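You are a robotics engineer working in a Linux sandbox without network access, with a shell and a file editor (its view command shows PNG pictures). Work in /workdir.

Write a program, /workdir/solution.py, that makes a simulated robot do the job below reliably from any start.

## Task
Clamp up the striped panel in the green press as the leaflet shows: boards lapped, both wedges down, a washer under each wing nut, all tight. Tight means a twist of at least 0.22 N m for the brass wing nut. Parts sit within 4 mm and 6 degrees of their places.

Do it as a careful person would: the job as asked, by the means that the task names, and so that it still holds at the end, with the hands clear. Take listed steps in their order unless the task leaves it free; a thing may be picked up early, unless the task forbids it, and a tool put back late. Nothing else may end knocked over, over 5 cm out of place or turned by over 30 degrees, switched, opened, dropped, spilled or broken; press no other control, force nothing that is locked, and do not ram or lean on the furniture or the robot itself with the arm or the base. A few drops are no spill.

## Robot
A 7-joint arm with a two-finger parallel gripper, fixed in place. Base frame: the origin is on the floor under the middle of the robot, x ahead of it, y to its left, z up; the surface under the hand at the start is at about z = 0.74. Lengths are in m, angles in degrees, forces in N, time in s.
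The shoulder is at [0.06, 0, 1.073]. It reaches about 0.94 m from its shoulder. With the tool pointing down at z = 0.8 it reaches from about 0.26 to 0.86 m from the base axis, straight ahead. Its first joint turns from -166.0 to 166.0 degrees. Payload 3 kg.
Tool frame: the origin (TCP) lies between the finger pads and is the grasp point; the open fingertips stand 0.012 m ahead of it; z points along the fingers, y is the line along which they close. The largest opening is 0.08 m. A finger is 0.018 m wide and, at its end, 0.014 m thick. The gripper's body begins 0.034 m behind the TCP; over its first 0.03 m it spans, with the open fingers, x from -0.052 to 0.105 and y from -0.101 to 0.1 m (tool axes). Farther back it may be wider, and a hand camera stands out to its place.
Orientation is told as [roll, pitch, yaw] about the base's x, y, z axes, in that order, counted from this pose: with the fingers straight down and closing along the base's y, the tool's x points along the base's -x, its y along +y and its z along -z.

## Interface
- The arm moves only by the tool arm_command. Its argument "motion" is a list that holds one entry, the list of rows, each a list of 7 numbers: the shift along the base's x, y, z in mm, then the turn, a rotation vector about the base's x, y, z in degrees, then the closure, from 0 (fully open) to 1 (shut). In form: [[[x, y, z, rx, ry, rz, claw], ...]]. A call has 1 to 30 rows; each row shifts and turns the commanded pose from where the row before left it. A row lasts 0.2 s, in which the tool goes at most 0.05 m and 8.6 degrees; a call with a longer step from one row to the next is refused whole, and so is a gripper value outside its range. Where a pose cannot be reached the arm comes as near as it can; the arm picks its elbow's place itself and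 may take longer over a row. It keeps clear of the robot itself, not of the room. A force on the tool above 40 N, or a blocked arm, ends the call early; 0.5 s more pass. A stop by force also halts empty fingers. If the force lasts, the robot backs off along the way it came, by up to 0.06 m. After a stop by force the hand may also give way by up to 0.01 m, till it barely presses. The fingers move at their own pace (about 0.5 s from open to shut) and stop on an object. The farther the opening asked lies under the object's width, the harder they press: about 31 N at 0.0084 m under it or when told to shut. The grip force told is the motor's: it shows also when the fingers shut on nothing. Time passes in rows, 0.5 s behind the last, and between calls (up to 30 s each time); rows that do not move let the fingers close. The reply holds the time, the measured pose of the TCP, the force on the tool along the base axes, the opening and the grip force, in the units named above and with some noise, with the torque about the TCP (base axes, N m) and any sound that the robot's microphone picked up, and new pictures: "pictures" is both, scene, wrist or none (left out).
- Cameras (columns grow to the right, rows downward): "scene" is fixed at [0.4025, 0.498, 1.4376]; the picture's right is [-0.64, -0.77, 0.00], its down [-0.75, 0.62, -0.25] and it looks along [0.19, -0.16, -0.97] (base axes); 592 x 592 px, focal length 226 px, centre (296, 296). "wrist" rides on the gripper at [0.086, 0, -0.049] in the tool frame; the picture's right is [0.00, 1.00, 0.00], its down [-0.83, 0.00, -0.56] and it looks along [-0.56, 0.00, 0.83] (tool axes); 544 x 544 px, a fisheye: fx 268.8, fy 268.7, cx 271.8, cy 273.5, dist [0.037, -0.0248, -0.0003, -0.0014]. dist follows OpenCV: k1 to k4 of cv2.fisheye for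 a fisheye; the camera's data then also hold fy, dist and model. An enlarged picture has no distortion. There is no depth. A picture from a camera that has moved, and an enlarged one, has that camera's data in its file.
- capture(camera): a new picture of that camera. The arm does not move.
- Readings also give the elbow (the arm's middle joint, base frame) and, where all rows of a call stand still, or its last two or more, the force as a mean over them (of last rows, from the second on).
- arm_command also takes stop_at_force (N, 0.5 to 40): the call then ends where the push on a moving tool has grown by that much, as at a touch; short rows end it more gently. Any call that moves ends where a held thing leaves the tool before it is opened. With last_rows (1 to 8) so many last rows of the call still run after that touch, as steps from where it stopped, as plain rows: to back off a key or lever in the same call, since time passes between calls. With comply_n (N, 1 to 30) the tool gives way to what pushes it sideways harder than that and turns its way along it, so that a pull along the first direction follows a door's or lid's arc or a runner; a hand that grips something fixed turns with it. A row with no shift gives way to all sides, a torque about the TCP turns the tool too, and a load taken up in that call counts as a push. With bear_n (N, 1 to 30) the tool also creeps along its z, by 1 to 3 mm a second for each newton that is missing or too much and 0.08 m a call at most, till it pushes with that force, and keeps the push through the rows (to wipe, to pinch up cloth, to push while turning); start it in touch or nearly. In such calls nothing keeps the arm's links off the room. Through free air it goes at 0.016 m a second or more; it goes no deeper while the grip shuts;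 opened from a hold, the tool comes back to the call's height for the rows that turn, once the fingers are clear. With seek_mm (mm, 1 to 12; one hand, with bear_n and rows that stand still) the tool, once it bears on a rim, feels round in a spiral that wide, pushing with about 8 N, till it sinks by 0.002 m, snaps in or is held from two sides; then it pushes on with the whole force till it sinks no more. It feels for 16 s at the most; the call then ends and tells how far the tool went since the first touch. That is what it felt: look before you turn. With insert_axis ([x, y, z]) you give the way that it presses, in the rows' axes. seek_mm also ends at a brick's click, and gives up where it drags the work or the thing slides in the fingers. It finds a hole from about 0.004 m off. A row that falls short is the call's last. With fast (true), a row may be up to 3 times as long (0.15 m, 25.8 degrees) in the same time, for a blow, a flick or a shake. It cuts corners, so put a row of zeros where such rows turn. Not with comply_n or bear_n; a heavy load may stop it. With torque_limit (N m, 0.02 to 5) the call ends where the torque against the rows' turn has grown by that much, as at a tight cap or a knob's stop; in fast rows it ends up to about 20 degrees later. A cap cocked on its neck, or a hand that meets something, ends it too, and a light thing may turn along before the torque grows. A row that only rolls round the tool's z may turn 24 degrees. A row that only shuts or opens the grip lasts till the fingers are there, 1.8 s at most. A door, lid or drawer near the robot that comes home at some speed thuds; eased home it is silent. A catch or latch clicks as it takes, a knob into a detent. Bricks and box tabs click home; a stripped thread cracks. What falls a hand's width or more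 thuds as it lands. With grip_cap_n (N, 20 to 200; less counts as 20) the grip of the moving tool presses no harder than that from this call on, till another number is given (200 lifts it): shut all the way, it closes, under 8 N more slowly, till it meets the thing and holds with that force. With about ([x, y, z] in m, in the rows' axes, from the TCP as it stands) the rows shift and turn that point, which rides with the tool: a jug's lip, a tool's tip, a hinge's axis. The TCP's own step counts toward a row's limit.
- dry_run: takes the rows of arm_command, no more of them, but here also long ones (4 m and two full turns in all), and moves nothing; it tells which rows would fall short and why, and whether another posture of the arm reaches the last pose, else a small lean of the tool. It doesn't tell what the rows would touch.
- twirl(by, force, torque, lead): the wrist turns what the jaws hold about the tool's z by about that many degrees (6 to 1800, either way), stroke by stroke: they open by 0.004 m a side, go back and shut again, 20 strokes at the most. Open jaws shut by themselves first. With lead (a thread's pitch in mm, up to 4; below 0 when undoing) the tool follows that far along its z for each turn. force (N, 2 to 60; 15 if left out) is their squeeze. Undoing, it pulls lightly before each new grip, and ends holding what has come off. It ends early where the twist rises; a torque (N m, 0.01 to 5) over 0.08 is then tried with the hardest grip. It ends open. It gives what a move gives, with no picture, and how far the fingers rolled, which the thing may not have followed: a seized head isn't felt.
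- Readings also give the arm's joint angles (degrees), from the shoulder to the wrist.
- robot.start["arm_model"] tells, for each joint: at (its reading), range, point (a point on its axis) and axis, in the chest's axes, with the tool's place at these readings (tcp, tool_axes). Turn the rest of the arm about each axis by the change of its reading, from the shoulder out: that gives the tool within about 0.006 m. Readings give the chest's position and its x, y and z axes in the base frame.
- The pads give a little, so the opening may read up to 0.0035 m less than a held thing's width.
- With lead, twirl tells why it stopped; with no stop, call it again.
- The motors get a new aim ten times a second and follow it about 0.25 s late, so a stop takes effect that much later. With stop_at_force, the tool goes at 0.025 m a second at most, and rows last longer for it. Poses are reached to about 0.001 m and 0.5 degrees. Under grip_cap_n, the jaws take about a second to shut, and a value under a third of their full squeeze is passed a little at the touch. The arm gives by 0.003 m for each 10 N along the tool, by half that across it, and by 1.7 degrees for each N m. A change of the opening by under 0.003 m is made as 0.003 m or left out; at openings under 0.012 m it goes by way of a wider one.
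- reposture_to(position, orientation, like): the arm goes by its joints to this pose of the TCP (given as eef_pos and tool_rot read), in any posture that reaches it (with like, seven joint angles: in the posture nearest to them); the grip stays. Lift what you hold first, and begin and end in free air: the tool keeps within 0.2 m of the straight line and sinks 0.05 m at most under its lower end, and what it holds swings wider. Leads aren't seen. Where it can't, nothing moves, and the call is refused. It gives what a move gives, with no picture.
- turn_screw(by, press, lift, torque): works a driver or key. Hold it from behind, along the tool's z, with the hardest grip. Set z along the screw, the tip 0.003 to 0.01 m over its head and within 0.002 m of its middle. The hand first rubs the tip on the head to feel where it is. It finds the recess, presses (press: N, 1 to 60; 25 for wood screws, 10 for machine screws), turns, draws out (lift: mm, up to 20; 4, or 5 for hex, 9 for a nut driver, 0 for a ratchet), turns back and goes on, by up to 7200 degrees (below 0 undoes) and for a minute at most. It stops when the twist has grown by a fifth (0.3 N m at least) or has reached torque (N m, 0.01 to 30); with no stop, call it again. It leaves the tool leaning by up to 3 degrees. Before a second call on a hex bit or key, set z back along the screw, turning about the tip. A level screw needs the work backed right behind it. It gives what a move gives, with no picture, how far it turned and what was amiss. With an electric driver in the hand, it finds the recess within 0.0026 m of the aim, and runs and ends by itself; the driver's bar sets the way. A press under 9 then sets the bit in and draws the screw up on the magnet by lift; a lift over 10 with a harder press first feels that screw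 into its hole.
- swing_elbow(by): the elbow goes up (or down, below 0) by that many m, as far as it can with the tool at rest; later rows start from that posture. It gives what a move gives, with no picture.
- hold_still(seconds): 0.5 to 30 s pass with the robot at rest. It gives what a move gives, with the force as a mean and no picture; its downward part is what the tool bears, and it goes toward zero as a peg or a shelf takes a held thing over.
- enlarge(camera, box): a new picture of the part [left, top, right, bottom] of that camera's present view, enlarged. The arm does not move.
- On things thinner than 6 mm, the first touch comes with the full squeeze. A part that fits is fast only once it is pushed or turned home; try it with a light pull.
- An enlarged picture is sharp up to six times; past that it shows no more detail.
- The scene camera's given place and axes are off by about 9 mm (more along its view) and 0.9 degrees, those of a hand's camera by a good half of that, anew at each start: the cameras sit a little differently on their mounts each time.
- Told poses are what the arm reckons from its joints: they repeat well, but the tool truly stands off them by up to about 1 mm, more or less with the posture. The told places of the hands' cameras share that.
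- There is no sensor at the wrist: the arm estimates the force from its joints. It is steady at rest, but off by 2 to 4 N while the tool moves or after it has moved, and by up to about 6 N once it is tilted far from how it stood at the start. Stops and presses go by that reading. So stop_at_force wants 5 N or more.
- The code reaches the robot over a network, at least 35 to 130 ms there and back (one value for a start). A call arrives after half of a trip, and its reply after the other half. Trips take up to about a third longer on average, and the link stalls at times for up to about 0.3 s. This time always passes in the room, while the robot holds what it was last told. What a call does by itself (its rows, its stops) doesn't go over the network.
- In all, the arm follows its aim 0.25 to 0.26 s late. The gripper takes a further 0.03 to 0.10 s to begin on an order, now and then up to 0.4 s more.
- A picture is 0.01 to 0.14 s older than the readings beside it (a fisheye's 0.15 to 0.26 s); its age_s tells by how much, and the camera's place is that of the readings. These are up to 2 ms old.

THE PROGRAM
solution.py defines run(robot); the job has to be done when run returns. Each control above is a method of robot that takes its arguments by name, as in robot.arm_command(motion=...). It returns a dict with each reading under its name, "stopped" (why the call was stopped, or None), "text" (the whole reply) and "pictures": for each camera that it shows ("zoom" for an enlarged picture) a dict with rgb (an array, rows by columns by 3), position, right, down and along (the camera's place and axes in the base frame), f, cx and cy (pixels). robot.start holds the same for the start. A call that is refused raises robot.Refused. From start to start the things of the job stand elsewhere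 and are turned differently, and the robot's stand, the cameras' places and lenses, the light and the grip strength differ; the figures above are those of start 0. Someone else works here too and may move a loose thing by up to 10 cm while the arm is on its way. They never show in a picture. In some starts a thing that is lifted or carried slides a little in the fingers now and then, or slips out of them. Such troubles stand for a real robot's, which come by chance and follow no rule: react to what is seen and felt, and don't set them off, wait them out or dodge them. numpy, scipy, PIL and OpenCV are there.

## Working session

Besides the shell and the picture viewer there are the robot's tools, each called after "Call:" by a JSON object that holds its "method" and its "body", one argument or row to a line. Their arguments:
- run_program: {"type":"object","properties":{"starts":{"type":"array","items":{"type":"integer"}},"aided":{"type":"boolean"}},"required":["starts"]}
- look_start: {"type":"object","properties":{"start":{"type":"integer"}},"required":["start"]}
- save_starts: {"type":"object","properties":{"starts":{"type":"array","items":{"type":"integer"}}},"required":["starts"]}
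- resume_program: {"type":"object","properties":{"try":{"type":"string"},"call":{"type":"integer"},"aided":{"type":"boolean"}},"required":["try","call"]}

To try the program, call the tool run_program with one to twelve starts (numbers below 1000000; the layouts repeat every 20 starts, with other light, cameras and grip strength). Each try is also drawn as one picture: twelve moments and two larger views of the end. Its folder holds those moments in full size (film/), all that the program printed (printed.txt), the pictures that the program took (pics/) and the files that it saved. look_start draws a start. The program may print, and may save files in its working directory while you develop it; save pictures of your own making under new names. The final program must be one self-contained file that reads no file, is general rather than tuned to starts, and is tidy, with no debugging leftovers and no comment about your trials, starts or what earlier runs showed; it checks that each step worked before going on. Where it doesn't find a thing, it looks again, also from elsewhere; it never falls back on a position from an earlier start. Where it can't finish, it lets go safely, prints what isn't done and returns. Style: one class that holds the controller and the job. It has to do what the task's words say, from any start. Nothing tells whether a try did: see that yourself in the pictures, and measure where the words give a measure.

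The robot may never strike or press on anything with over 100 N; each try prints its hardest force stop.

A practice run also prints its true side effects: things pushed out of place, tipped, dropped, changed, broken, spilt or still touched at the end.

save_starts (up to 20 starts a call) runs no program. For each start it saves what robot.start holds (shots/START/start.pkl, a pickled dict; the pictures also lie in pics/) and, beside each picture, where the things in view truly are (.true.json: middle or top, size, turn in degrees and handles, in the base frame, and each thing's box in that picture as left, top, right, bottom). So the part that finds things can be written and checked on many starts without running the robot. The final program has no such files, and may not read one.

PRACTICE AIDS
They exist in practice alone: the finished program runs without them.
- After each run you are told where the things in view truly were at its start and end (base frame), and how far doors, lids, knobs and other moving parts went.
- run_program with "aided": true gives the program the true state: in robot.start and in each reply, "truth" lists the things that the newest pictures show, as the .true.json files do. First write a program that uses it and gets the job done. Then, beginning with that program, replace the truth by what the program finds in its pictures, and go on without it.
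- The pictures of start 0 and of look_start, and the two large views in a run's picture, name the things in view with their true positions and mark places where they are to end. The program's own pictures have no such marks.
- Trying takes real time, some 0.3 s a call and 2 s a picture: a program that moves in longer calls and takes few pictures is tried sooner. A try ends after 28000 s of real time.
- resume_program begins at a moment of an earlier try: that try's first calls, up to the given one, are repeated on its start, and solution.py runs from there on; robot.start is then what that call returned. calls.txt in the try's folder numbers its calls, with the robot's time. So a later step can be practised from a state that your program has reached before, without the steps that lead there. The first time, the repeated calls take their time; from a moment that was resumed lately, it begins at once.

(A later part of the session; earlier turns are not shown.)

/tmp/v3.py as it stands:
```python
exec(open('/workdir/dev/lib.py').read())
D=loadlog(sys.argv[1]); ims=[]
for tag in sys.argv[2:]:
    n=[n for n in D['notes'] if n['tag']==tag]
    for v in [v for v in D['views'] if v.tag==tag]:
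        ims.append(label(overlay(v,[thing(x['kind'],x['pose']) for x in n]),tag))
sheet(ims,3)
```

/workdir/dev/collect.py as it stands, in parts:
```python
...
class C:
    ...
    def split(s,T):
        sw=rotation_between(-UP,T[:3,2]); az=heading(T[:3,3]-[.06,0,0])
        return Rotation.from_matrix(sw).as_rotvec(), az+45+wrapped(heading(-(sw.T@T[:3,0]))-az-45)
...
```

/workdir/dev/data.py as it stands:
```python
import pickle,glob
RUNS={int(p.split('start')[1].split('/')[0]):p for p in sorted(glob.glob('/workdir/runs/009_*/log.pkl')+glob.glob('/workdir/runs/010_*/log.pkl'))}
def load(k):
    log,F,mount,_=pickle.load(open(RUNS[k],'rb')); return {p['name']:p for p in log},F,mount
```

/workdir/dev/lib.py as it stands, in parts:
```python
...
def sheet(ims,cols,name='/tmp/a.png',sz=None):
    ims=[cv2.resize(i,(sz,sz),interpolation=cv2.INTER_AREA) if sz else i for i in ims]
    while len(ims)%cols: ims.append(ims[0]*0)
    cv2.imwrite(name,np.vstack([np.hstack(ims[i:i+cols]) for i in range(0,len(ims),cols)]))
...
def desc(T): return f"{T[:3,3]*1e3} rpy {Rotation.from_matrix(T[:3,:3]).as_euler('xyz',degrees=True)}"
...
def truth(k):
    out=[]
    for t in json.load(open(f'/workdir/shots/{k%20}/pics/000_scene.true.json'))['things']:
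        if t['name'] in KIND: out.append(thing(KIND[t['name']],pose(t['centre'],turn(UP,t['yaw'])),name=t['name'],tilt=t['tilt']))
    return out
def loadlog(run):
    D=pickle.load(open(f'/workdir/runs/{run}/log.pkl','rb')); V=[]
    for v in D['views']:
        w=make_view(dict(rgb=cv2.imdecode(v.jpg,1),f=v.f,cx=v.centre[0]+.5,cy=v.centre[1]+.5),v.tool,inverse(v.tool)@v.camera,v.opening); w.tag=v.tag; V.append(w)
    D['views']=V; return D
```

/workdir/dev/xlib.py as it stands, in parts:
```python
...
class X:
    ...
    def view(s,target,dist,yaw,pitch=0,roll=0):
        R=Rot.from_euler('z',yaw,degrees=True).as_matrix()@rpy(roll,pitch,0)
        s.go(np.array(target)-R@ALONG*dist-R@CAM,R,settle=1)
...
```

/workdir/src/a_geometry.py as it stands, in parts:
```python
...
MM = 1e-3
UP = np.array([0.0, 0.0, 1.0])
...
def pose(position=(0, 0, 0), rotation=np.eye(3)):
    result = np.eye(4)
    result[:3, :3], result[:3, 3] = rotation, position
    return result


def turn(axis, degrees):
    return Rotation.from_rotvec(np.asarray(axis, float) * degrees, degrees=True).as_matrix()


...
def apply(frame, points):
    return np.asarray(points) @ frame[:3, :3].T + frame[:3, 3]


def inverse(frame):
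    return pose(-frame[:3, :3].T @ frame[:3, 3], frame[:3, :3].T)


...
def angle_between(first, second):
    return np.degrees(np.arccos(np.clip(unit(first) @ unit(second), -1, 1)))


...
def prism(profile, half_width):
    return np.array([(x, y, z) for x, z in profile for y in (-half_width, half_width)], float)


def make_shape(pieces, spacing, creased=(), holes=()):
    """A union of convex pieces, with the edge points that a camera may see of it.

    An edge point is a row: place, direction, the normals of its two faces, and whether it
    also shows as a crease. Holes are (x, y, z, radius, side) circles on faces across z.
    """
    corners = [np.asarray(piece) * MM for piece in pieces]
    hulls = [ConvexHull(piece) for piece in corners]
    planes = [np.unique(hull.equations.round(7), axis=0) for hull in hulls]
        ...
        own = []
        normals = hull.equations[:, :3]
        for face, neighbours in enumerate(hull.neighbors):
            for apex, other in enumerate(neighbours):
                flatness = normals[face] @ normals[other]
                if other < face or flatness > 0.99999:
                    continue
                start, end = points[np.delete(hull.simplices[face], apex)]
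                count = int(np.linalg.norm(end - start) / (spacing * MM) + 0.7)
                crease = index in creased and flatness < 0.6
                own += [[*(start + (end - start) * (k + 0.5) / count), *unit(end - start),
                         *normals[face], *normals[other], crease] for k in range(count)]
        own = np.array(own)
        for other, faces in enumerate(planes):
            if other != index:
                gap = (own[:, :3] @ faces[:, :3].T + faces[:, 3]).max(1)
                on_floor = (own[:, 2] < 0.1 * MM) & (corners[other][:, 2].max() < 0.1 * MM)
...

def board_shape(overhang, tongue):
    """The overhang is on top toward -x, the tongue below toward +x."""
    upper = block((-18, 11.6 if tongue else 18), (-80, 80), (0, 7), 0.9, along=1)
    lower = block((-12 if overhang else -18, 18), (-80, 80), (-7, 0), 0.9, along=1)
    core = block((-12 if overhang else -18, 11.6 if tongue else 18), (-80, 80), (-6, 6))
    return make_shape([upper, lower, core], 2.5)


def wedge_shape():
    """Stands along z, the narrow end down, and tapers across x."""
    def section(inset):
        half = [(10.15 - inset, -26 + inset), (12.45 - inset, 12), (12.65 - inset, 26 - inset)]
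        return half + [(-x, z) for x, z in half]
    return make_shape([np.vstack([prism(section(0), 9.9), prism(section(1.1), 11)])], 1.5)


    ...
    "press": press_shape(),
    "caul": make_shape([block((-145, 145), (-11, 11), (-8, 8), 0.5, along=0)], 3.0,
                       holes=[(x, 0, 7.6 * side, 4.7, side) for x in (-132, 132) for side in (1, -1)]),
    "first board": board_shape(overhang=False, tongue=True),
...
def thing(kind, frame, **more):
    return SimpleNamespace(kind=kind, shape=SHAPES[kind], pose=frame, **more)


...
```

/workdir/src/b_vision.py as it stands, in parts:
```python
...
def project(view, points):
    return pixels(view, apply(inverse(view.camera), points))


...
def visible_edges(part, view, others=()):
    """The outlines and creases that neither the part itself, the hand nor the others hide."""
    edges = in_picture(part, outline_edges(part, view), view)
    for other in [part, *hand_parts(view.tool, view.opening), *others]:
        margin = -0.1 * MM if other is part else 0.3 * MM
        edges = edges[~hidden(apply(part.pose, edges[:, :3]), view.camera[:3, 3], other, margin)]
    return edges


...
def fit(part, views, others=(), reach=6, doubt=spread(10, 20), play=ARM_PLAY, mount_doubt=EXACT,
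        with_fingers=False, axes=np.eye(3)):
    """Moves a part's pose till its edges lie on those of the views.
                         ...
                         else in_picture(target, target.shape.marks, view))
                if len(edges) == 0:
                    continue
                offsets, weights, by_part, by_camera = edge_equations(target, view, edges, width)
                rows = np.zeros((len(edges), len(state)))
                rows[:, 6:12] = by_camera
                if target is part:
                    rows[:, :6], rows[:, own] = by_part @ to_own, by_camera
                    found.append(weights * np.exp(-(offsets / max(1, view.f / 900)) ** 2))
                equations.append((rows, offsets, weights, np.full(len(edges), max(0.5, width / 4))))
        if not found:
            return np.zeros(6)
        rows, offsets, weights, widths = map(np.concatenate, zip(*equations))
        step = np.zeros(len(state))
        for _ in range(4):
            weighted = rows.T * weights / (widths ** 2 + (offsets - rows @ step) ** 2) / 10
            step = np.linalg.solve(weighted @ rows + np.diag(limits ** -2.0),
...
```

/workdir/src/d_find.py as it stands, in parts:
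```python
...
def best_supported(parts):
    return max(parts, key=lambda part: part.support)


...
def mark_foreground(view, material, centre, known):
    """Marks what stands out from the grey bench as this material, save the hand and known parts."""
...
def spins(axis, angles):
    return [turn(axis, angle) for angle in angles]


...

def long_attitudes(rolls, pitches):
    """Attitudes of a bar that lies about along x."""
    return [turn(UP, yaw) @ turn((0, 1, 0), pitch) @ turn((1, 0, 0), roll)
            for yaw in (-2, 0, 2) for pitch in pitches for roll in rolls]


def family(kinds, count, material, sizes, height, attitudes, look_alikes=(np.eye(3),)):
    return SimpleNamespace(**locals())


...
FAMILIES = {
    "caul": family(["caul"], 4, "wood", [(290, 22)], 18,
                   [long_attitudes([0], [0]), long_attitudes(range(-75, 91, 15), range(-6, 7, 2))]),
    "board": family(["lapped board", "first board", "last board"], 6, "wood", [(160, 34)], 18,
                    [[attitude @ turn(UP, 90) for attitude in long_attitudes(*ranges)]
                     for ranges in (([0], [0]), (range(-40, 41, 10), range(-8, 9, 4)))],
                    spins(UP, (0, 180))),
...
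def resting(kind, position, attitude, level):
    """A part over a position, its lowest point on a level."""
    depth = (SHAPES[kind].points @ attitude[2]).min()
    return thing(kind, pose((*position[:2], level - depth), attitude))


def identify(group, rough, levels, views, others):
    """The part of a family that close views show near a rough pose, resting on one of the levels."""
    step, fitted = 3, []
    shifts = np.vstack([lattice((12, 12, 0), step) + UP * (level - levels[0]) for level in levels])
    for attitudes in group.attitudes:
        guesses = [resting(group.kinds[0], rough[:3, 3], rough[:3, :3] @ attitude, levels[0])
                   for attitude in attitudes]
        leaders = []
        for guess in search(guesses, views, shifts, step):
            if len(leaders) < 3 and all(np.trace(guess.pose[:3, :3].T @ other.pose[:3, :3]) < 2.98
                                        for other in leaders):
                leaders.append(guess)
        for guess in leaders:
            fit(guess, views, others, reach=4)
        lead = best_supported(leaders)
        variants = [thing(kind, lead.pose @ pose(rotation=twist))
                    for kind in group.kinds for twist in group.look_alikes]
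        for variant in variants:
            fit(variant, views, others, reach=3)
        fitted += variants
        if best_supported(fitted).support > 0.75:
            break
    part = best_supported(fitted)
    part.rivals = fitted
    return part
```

View /tmp/a.png

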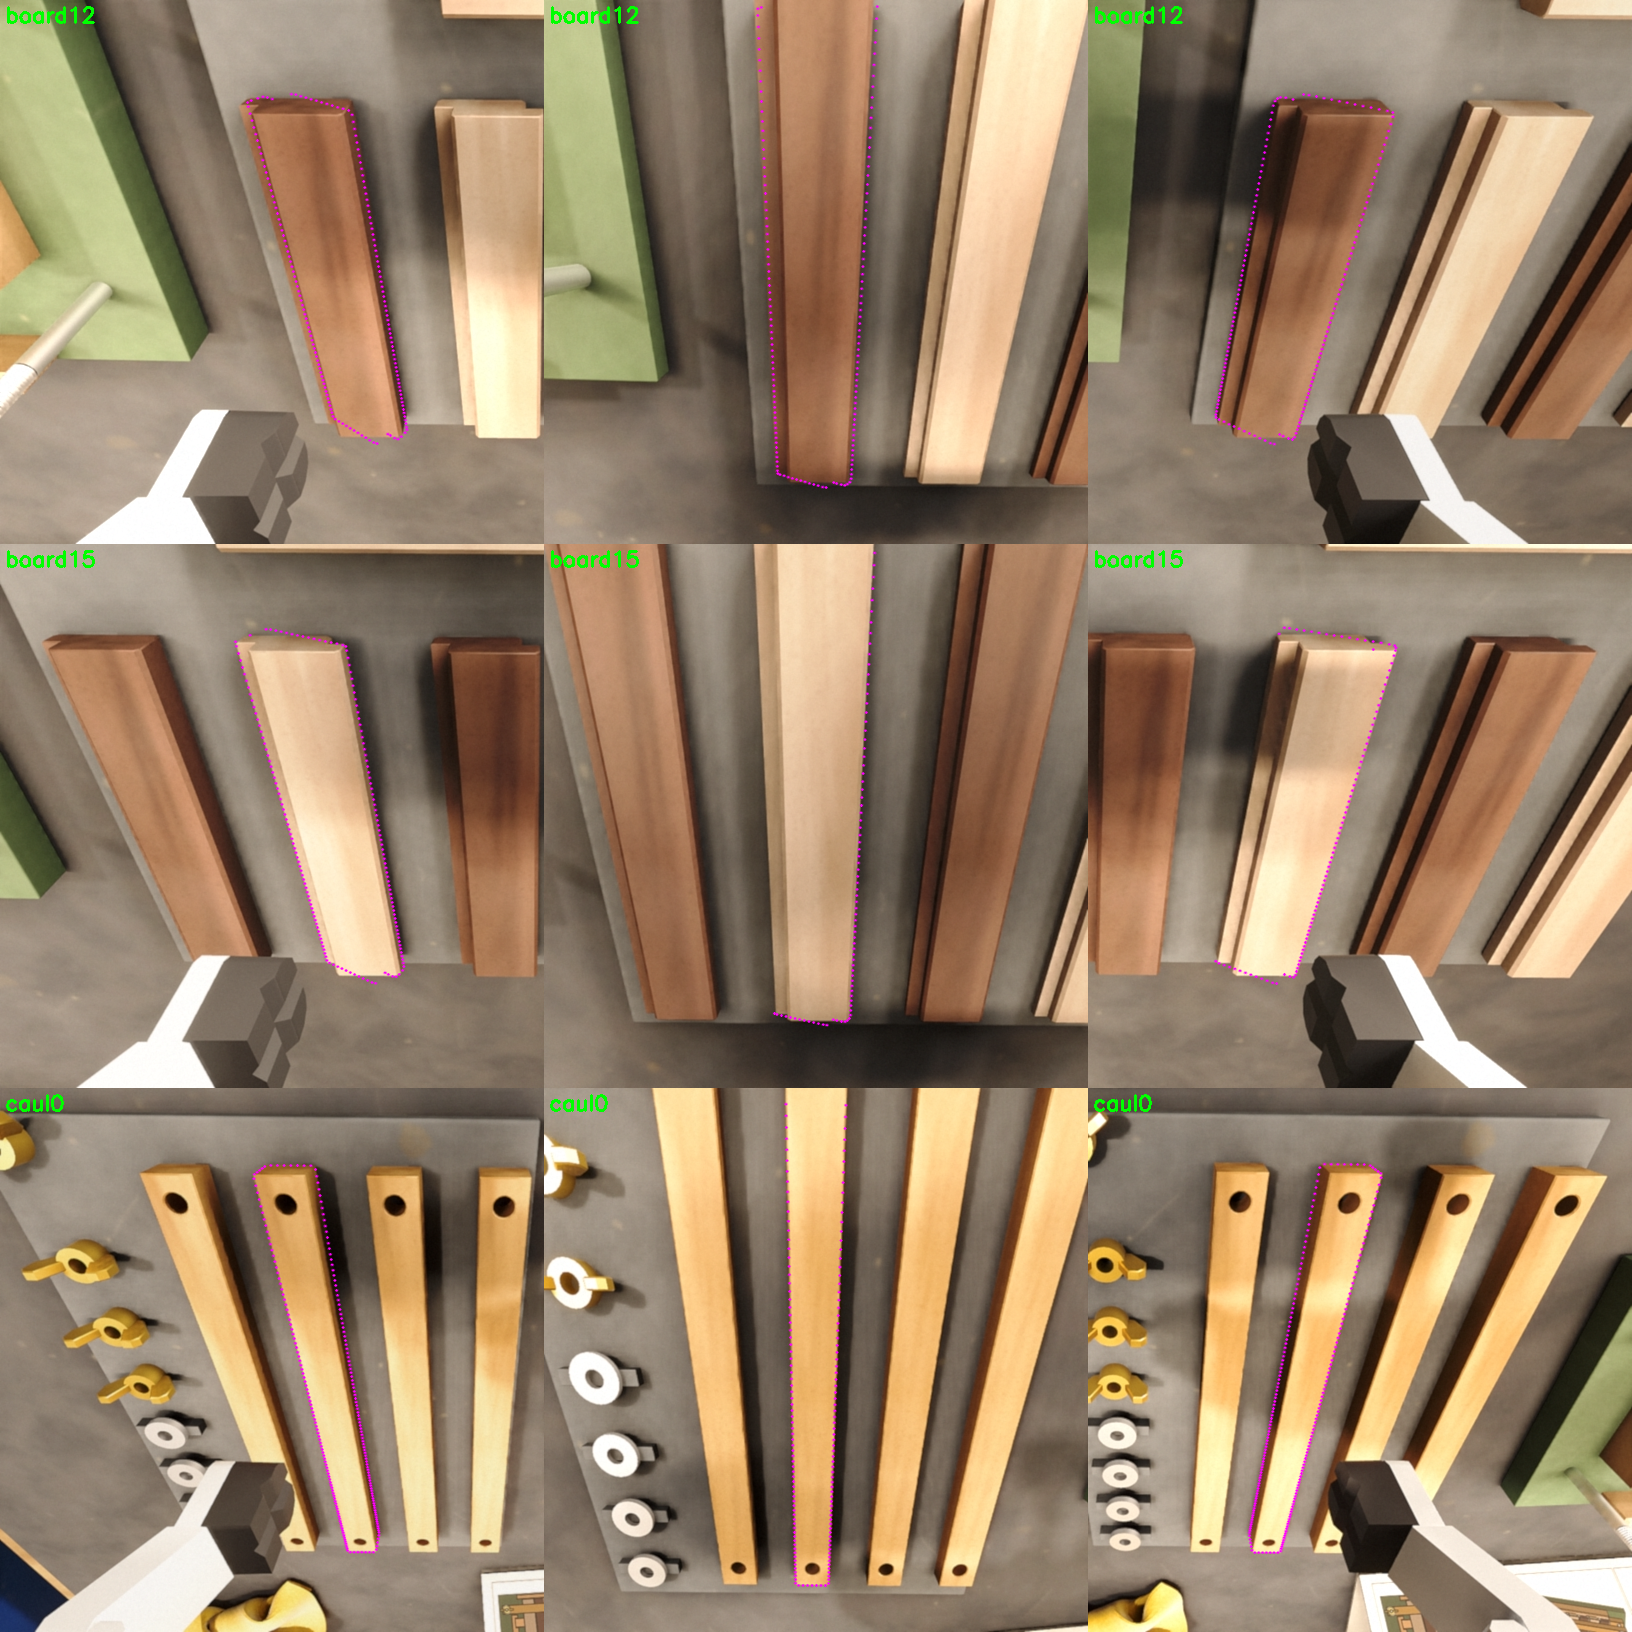

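```bash
cd /workdir; python3 - <<'E'
p='/workdir/src/a_geometry.py'; s=open(p).read()
i=s.index('def board_shape'); j=s.index('def wedge_shape')
s=s[:i]+'''def board_shape(overhang, tongue):
    """The overhang is on top toward -x, the tongue below toward +x."""
    def slab(stands_out, cut_back):
        end = 11.8 if cut_back else 18
        profile = [(-18, 0.9 * stands_out), (-18 + 0.9 * stands_out, 0), (-18, 6.1), (-17.1, 7),
                   (end - 0.9, 7), (end, 6.1), (end, 0)]
        return prism(profile, 80)
    return make_shape([slab(overhang, tongue), -slab(tongue, overhang)], 2.0, creased=(0, 1))


'''+s[j:]
open(p,'w').write(s)
p='/workdir/src/b_vision.py'; s=open(p).read()
s=s.replace("margin = -0.1 * MM if other is part","margin = -0.5 * MM if other is part")
open(p,'w').write(s)
p='/workdir/src/d_find.py'; s=open(p).read()
i=s.index('def long_attitudes'); j=s.index('def family')
s=s[:i]+'''def bar_attitudes(rolls, pitches):
    """Attitudes of a bar that lies about along x."""
    return [turn((0, 1, 0), pitch) @ turn((1, 0, 0), roll) for pitch in pitches for roll in rolls]


'''+s[j:]
s=s.replace("[long_attitudes([0], [0]), long_attitudes(range(-75, 91, 15), range(-6, 7, 2))]","[[np.eye(3)], bar_attitudes(range(-75, 91, 15), range(-6, 7, 2))]")
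s=s.replace('''[[attitude @ turn(UP, 90) for attitude in long_attitudes(*ranges)]
                     for ranges in (([0], [0]), (range(-40, 41, 10), range(-8, 9, 4)))],''','''[[attitude @ spin for attitude in bar_attitudes(*ranges) for spin in spins(UP, (90, -90))]
                     for ranges in (([0], [0]), (range(-40, 41, 10), range(-8, 9, 4)))],''')
s=s.replace('''        guesses = [resting(group.kinds[0], rough[:3, 3], rough[:3, :3] @ attitude, levels[0])
                   for attitude in attitudes]''','''        guesses = [resting(kind, rough[:3, 3], rough[:3, :3] @ attitude, levels[0])
                   for kind in group.kinds for attitude in attitudes]''')
s=s.replace("if best_supported(fitted).support > 0.75:","if best_supported(fitted).support > 0.7:")
open(p,'w').write(s)
E
cat > /tmp/t13.py <<'E'
exec(open('/workdir/dev/lib.py').read())
fam=sys.argv[1]
for run in sys.argv[2:]:
  D=loadlog(run); k=int(run.split('start')[1]); T=truth(k)
  for n in D['notes']:
    if n['name'] not in fam: continue
    V=[v for v in D['views'] if v.tag==n['tag']]; g=FAMILIES[n['name']]; others=[thing(*o) for o in n['others'] if np.linalg.norm(o[1][:3,3]-n['rough'][:3,3])>.02]
    t=time.time()
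    for v in V: mark_foreground(v,g.material,n['rough'][:3,3],others)
    p=identify(g,n['rough'],n['levels'],V,others)
    tr=min(T,key=lambda t:np.linalg.norm(t.pose[:3,3]-p.pose[:3,3]))
    print(k,n['tag'],p.kind,'|',tr.name if np.linalg.norm(tr.pose[:3,3]-p.pose[:3,3])<.02 else '?',tr.tilt,(p.pose[:3,3]-tr.pose[:3,3])*1e3,Rotation.from_matrix(inverse(tr.pose)[:3,:3]@p.pose[:3,:3]).as_euler('xyz',degrees=True),np.array([r.support for r in p.rivals]),'%.1f'%(time.time()-t))
E
python3 /tmp/t13.py board,caul 014_start0 014_start6; python3 /tmp/v3.py 014_start0 leaf
```

```text
0 caul0 caul | oak caul 0 [-0.64  0.34 -0.63] [-0.03  0.15  0.43] [0.8] 0.3
0 caul1 caul | oak caul 0 [-0.58  0.32 -0.67] [-0.2   0.15  0.42] [0.8] 0.3
0 caul2 caul | oak caul 0 [-0.67  0.26 -0.78] [-0.18  0.08  0.42] [0.78] 0.3
0 caul3 caul | oak caul 0 [-1.01  0.44 -0.16] [1.19 0.2  0.44] [0.81] 0.4
0 board12 last board | walnut edge board 0 [ 1.08  1.3  -4.2 ] [-0.12  3.81 -0.08] [0.41 0.52 0.4  0.5  0.58 0.65 0.51 0.48 0.68 0.48 0.73 0.66] 4.2
0 board13 last board | walnut lapped board 0 [ 0.9   0.94 -3.5 ] [-0.1  10.88 -0.09] [0.46 0.44 0.43 0.45 0.64 0.66 0.44 0.47 0.48 0.4  0.66 0.64] 4.6
0 board14 last board | pale edge board 0 [-0.65  0.04 -1.35] [ 0.05  1.5  -0.08] [0.53 0.63 0.65 0.49 0.82 0.66] 1.6
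0 board15 last board | pale lapped board 0 [ 0.34  0.32 -2.99] [-0.09  9.88 -0.1 ] [0.46 0.65 0.43 0.63 0.66 0.67 0.46 0.48 0.42 0.46 0.72 0.68] 4.9
0 board16 last board | pale lapped board 0 [-1.16 -0.47 -0.17] [  0.29  -0.33 179.98] [0.41 0.68 0.51 0.56 0.69 0.63 0.68 0.41 0.55 0.51 0.63 0.69] 4.8
0 board17 lapped board | walnut lapped board 0 [-0.86 -0.49 -1.37] [-0.12 -2.35  0.48] [0.47 0.69 0.43 0.64 0.68 0.67 0.69 0.47 0.64 0.43 0.67 0.68] 5.3
6 caul0 caul | oak caul 0 [-0.19  0.23 -0.25] [   0.33   -0.11 -179.84] [0.86] 0.4
6 caul1 caul | oak caul 0 [ 0.08  0.41 -0.43] [   0.5    -0.09 -179.84] [0.8] 0.4
6 caul2 caul | oak caul 0 [-0.08  0.31 -0.22] [   0.25   -0.11 -179.85] [0.81] 0.4
6 caul3 caul | oak caul 0 [ 7.39 -0.68  0.86] [  -1.23   -0.05 -179.82] [0.71] 0.4
6 board12 last board | walnut edge board 0 [ 1.29  1.14 -3.5 ] [-0.02  3.3  -0.14] [0.69 0.45 0.71 0.45 0.75 0.69] 1.5
6 board13 first board | walnut lapped board 0 [ 0.22  0.6  -1.81] [-0.09 -5.21 -0.16] [0.63 0.48 0.67 0.43 0.63 0.66 0.63 0.48 0.67 0.43 0.63 0.66] 4.8
6 board14 last board | pale edge board 0 [-0.32  0.54 -1.22] [-0.03 -0.45  0.35] [0.61 0.66 0.56 0.6  0.87 0.7 ] 1.5
6 board15 lapped board | walnut lapped board 0 [ 0.08  0.84 -1.45] [-0.1  -2.59 -0.14] [0.72 0.47 0.69 0.46 0.69 0.7 ] 1.6
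6 board16 last board | pale lapped board 0 [ 0.38  0.75 -3.12] [-0.09 10.29 -0.17] [0.66 0.46 0.6  0.36 0.66 0.65 0.46 0.48 0.43 0.46 0.72 0.67] 5.2
6 board17 first board | ? 0 [124.25 195.24  -8.81] [ -0.45  11.01 179.54] [0.43 0.09 0.43 0.09 0.09 0.09 0.43 0.09 0.43 0.09 0.09 0.09] 4.9
```

View /tmp/a.png

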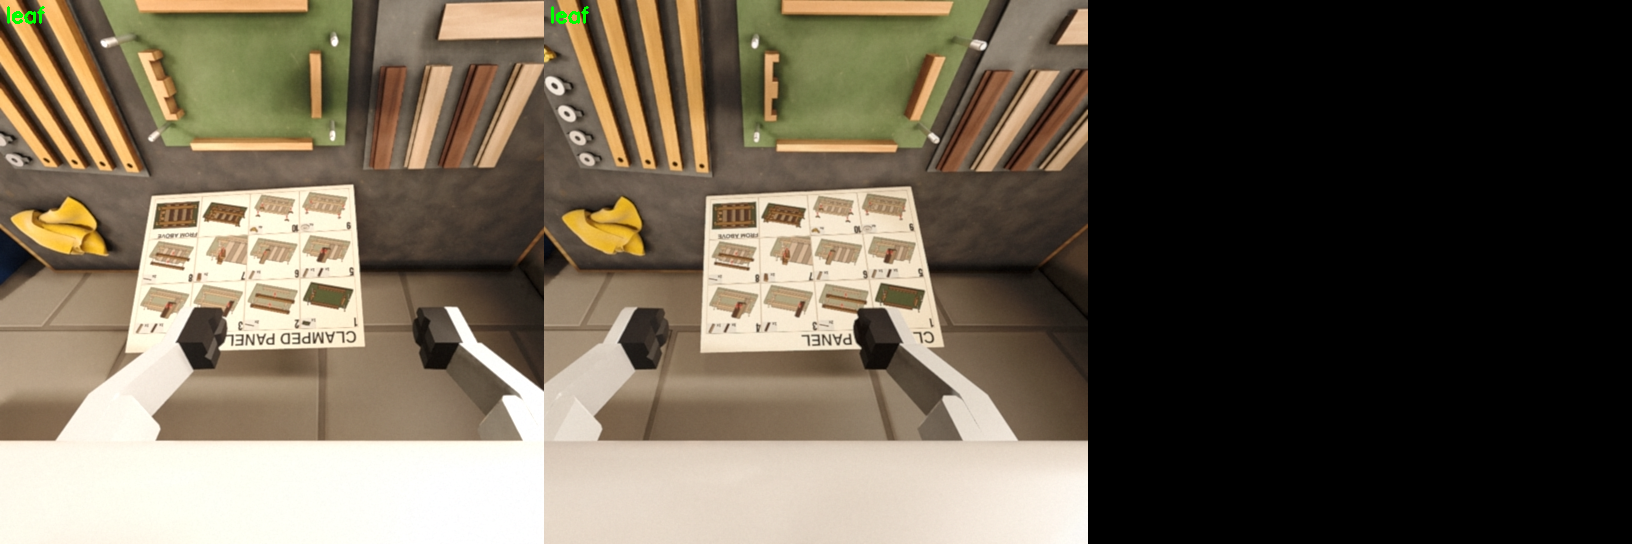

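```bash
cd /workdir; cat > /tmp/v4.py <<'E'
exec(open('/workdir/dev/lib.py').read())
D=loadlog('014_start0'); T=truth(0); ims=[]
for tag in ('board15','board12'):
    n=[n for n in D['notes'] if n['tag']==tag][0]
    tr=min(T,key=lambda t:np.linalg.norm(t.pose[:3,3]-n['rough'][:3,3])); V=[v for v in D['views'] if v.tag==tag]
    print(desc(tr.pose)); fit(tr,V,reach=2); print(desc(tr.pose),tr.support)
    for v in V:
        q=project(v,apply(tr.pose,[0,-70,0]*np.array(MM))); q2=project(v,apply(tr.pose,[0,70,0]*np.array(MM))); q=q if q[1]<q2[1] else q2
        if q[1]<0: q=q2 if q2[1]>0 else q
        x,y=np.clip(q-(90,40),0,544-180).astype(int); s=3.4
        im=cv2.resize(v.rgb[y:y+180,x:x+180,::-1],None,fx=s,fy=s,interpolation=cv2.INTER_CUBIC)
        for p in (project(v,apply(tr.pose,visible_edges(tr,v)[:,:3]))-(x,y)+.5)*s: cv2.circle(im,tuple(p.astype(int).tolist()),2,(255,0,255),-1)
        ims.append(im)
sheet(ims,3)
E
python3 /tmp/v4.py
```

```text
[534. 534. 755.] rpy [  0.   0. -82.]
[534.1  533.48 753.66] rpy [ -0.07  -3.11 -82.07] 0.6490345178642696
[543. 470. 755.] rpy [  0.   0. -82.]
[543.2  470.   753.35] rpy [ -0.11  -0.9  -82.05] 0.669308994032251
```

View /tmp/a.png

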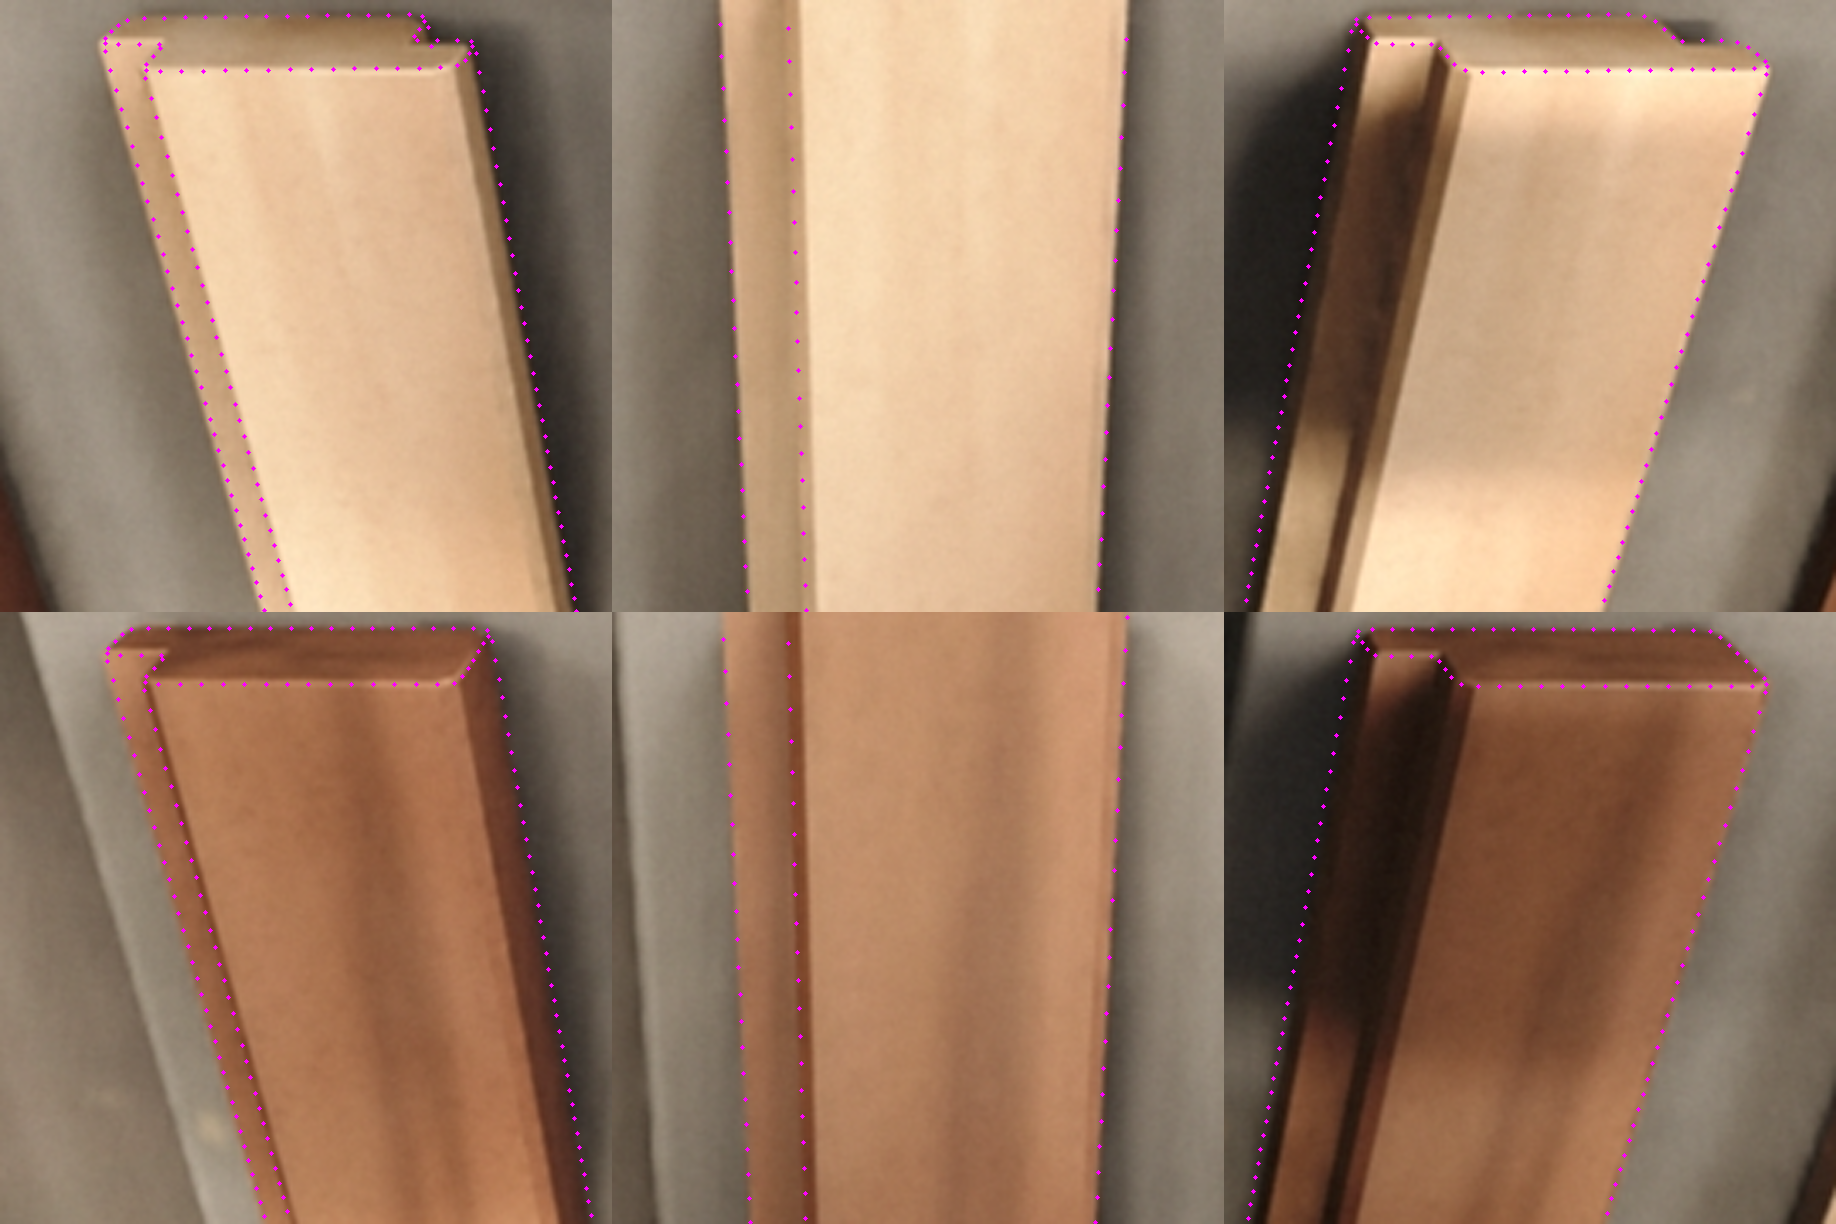

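```bash
cd /workdir; python3 - <<'E'
p='/workdir/src/a_geometry.py'; s=open(p).read()
s=s.replace("def make_shape(pieces, spacing, creased=(), holes=()):","def make_shape(pieces, spacing, creased=(), holes=(), most_per_edge=200):")
s=s.replace("count = int(np.linalg.norm(end - start) / (spacing * MM) + 0.7)","count = min(int(np.linalg.norm(end - start) / (spacing * MM) + 0.7), most_per_edge)")
s=s.replace("-slab(tongue, overhang)], 2.0, creased=(0, 1))","-slab(tongue, overhang)], 0.6, creased=(0, 1),\n                      most_per_edge=24)")
s=s.replace('''along=0)], 3.0,
                       holes=[(x, 0, 7.6 * side, 4.7, side) for x in (-132, 132) for side in (1, -1)]),''','''along=0)], 1.0, creased=(0,),
                       holes=[(x, 0, 7.6 * side, 4.7, side) for x in (-132, 132) for side in (1, -1)],
                       most_per_edge=50),''')
open(p,'w').write(s)
E
python3 /tmp/t13.py board,caul 014_start0 014_start6
cat > /tmp/t14.py <<'E'
exec(open('/workdir/dev/lib.py').read())
D=loadlog('014_start0'); V=[v for v in D['views'] if v.tag=='leaf']
px=[[(152,195),(353,184),(364,346),(126,352)],[(707-544,196),(911-544,186),(944-544,346),(701-544,352)]]
P=[]
for a,b in zip(*px):
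    r=least_squares(lambda p:np.r_[project(V[0],p)-a,project(V[1],p)-b],[.7,.2,.8]); P.append(apply(inverse(D['press']),r.x)); print(P[-1]*1e3,r.fun)
P=np.array(P); print(np.linalg.norm(P-np.roll(P,1,0),axis=1)*1e3, angle_between(P[3]+P[2]-P[1]-P[0],UP))
E
python3 /tmp/t14.py
```

```text
0 caul0 caul | oak caul 0 [-0.62  0.41 -0.89] [-0.07  0.1   0.44] [0.76] 0.3
0 caul1 caul | oak caul 0 [-0.53  0.32 -0.89] [-0.03  0.1   0.43] [0.75] 0.4
0 caul2 caul | oak caul 0 [-0.61  0.25 -1.07] [-0.15  0.06  0.42] [0.76] 0.3
0 caul3 caul | oak caul 0 [-0.83  0.39 -0.68] [0.51 0.19 0.45] [0.77] 0.3
0 board12 first board | walnut edge board 0 [ 0.27  0.02 -1.9 ] [ 0.03 -0.46 -0.07] [0.57 0.44 0.65 0.45 0.55 0.59 0.57 0.44 0.65 0.45 0.55 0.59] 3.5
0 board13 lapped board | walnut lapped board 0 [ 0.77  0.14 -2.32] [ 0.34 -0.1  -0.19] [0.62 0.39 0.56 0.4  0.59 0.49 0.62 0.39 0.56 0.4  0.59 0.49] 3.2
0 board14 last board | pale edge board 0 [-0.66  0.13 -1.61] [ 0.14  0.81 -0.01] [0.56 0.47 0.51 0.5  0.76 0.61] 1.2
0 board15 lapped board | pale lapped board 0 [ 0.25 -0.43 -1.67] [ 0.24 -0.6  -0.18] [0.62 0.41 0.56 0.4  0.61 0.51 0.62 0.41 0.56 0.4  0.61 0.51] 3.3
0 board16 lapped board | pale lapped board 0 [-0.36  0.46 -1.81] [ 0.28 -0.16 -0.19] [0.66 0.36 0.59 0.34 0.6  0.5  0.66 0.37 0.59 0.34 0.6  0.5 ] 3.9
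0 board17 lapped board | walnut lapped board 0 [-0.81 -0.44 -1.55] [0.01 0.06 0.51] [0.66 0.4  0.62 0.4  0.61 0.53 0.66 0.4  0.62 0.4  0.61 0.53] 4.3
6 caul0 caul | oak caul 0 [-0.09  0.21 -0.59] [   0.21   -0.08 -179.83] [0.82] 0.4
6 caul1 caul | oak caul 0 [ 0.16  0.42 -0.77] [   0.24   -0.05 -179.83] [0.79] 0.3
6 caul2 caul | oak caul 0 [ 0.01  0.31 -0.53] [   0.13   -0.07 -179.84] [0.79] 0.4
6 caul3 caul | oak caul 0 [ 0.06  0.68 -0.63] [  -0.22   -0.11 -179.81] [0.85] 0.4
6 board12 first board | walnut edge board 0 [ 0.4   0.28 -1.8 ] [ 0.39 -0.61 -0.22] [0.62 0.45 0.67 0.46 0.59 0.62 0.62 0.45 0.67 0.46 0.59 0.62] 4.1
6 board13 lapped board | walnut lapped board 0 [ 0.05  0.52 -0.92] [-0.18 -0.41 -0.23] [0.65 0.38 0.57 0.43 0.63 0.52 0.65 0.38 0.57 0.43 0.63 0.52] 4.2
6 board14 last board | pale edge board 0 [-0.35  0.51 -1.22] [-0.01 -0.08  0.37] [0.59 0.51 0.54 0.58 0.82 0.65] 1.2
6 board15 lapped board | walnut lapped board 0 [ 0.14  0.6  -1.04] [-0.14 -0.35 -0.11] [0.68 0.4  0.63 0.41 0.61 0.54 0.68 0.4  0.63 0.41 0.61 0.54] 4.2
6 board16 lapped board | pale lapped board 0 [ 0.06  0.01 -1.38] [ 0.16 -0.45 -0.24] [0.65 0.38 0.57 0.4  0.63 0.52 0.65 0.38 0.57 0.4  0.63 0.52] 4.3
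6 board17 lapped board | ? 0 [100.57 197.79  -8.02] [ -0.84  10.98 179.28] [0.22 0.04 0.21 0.04 0.04 0.04 0.21 0.05 0.21 0.05 0.05 0.05] 4.3
[238.08 208.73 -12.71] [ 0.    0.35  0.   -0.35]
[-178.2   182.13  -12.14] [ 0.    0.03  0.   -0.03]
[-186.43  330.97  246.5 ] [-0.   -0.16 -0.    0.16]
[229.63 360.71 245.13] [ 0.    0.18  0.   -0.18]
[299.41 417.13 298.52 417.12] 30.255674291412237
```

```bash
cd /workdir; python3 - <<'E'
p='/workdir/src/b_vision.py'; s=open(p).read()
s=s.replace("found.append(weights * np.exp(-(offsets / max(1, view.f / 900)) ** 2))","found.append(weights * np.exp(-(offsets / max(1, 0.3 * MM * view.f / distance)) ** 2))")
open(p,'w').write(s)
E
cat > /tmp/t15.py <<'E'
exec(open('/workdir/dev/lib.py').read())
S=[]
for run in ('014_start0','014_start6'):
  D=loadlog(run); k=int(run.split('start')[1]); T=truth(k)
  for n in D['notes']:
    if n['name']!='board': continue
    tr=min(T,key=lambda t:np.linalg.norm(t.pose[:3,3]-n['rough'][:3,3]))
    if np.linalg.norm(tr.pose[:3,3]-n['rough'][:3,3])<.02: S.append((tr,[v for v in D['views'] if v.tag==n['tag']]))
def shape(overhang,tongue,L,W,C,H,b,mid):
    def slab(stands_out, cut_back):
        end = C if cut_back else W; m=mid*stands_out
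        return prism([(-W, b*stands_out+m), (-W+b*stands_out, m), (-W, H-b), (-W+b, H),(end-b, H), (end, H-b), (end, 0),(-10,0)], L)
    return make_shape([slab(overhang, tongue), -slab(tongue, overhang)], 0.6, creased=(0, 1),most_per_edge=24)
def ev(**k):
    par=dict(L=80,W=18,C=11.8,H=7,b=.9,mid=0); par.update(k); sh={'first board':shape(0,1,**par),'lapped board':shape(1,1,**par),'last board':shape(1,0,**par)}; out=[]
    for tr,V in S:
        p=thing(tr.kind,tr.pose.copy()); p.shape=sh[tr.kind]; fit(p,V,reach=2.5); out.append((p.support,(p.pose[2,3]-.755)*1e3,Rotation.from_matrix(tr.pose[:3,:3].T@p.pose[:3,:3]).as_euler('xyz',degrees=True)[1]))
    out=np.array(out); print(k,'support %.3f z %.2f+-%.2f roll %.2f+-%.2f'%(out[:,0].mean(),out[:,1].mean(),out[:,1].std(),out[:,2].mean(),out[:,2].std()))
ev()
for L in(79.3,79.6,80.3): ev(L=L)
for W in(17.6,17.8,18.2): ev(L=79.6,W=W)
for C in(11.4,11.6,12,12.2): ev(L=79.6,C=C)
for H in(6.6,6.8,7.2): ev(L=79.6,H=H)
for b in(.4,.65,1.2): ev(L=79.6,b=b)
E
python3 /tmp/t15.py
```

```text
{} support 0.676 z -1.48+-0.42 roll -0.21+-0.38
{'L': 79.3} support 0.673 z -0.58+-0.40 roll -0.00+-0.25
{'L': 79.6} support 0.676 z -0.97+-0.40 roll -0.09+-0.31
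{'L': 80.3} support 0.673 z -1.88+-0.44 roll -0.23+-0.42
{'L': 79.6, 'W': 17.6} support 0.647 z -0.37+-0.48 roll -0.30+-0.39
{'L': 79.6, 'W': 17.8} support 0.677 z -0.57+-0.43 roll -0.46+-0.38
{'L': 79.6, 'W': 18.2} support 0.655 z -1.60+-0.43 roll 0.42+-0.19
{'L': 79.6, 'C': 11.4} support 0.659 z -0.98+-0.35 roll -0.09+-0.37
{'L': 79.6, 'C': 11.6} support 0.669 z -0.92+-0.38 roll -0.02+-0.32
{'L': 79.6, 'C': 12} support 0.674 z -1.09+-0.37 roll -0.26+-0.36
{'L': 79.6, 'C': 12.2} support 0.664 z -1.24+-0.37 roll -0.41+-0.41
{'L': 79.6, 'H': 6.6} support 0.690 z -0.57+-0.37 roll 0.05+-0.32
{'L': 79.6, 'H': 6.8} support 0.691 z -0.87+-0.37 roll -0.01+-0.33
{'L': 79.6, 'H': 7.2} support 0.668 z -1.07+-0.40 roll -0.25+-0.35
{'L': 79.6, 'b': 0.4} support 0.655 z -1.07+-0.43 roll 0.07+-0.28
{'L': 79.6, 'b': 0.65} support 0.658 z -1.03+-0.40 roll -0.00+-0.26
{'L': 79.6, 'b': 1.2} support 0.693 z -0.86+-0.36 roll -0.23+-0.31
```

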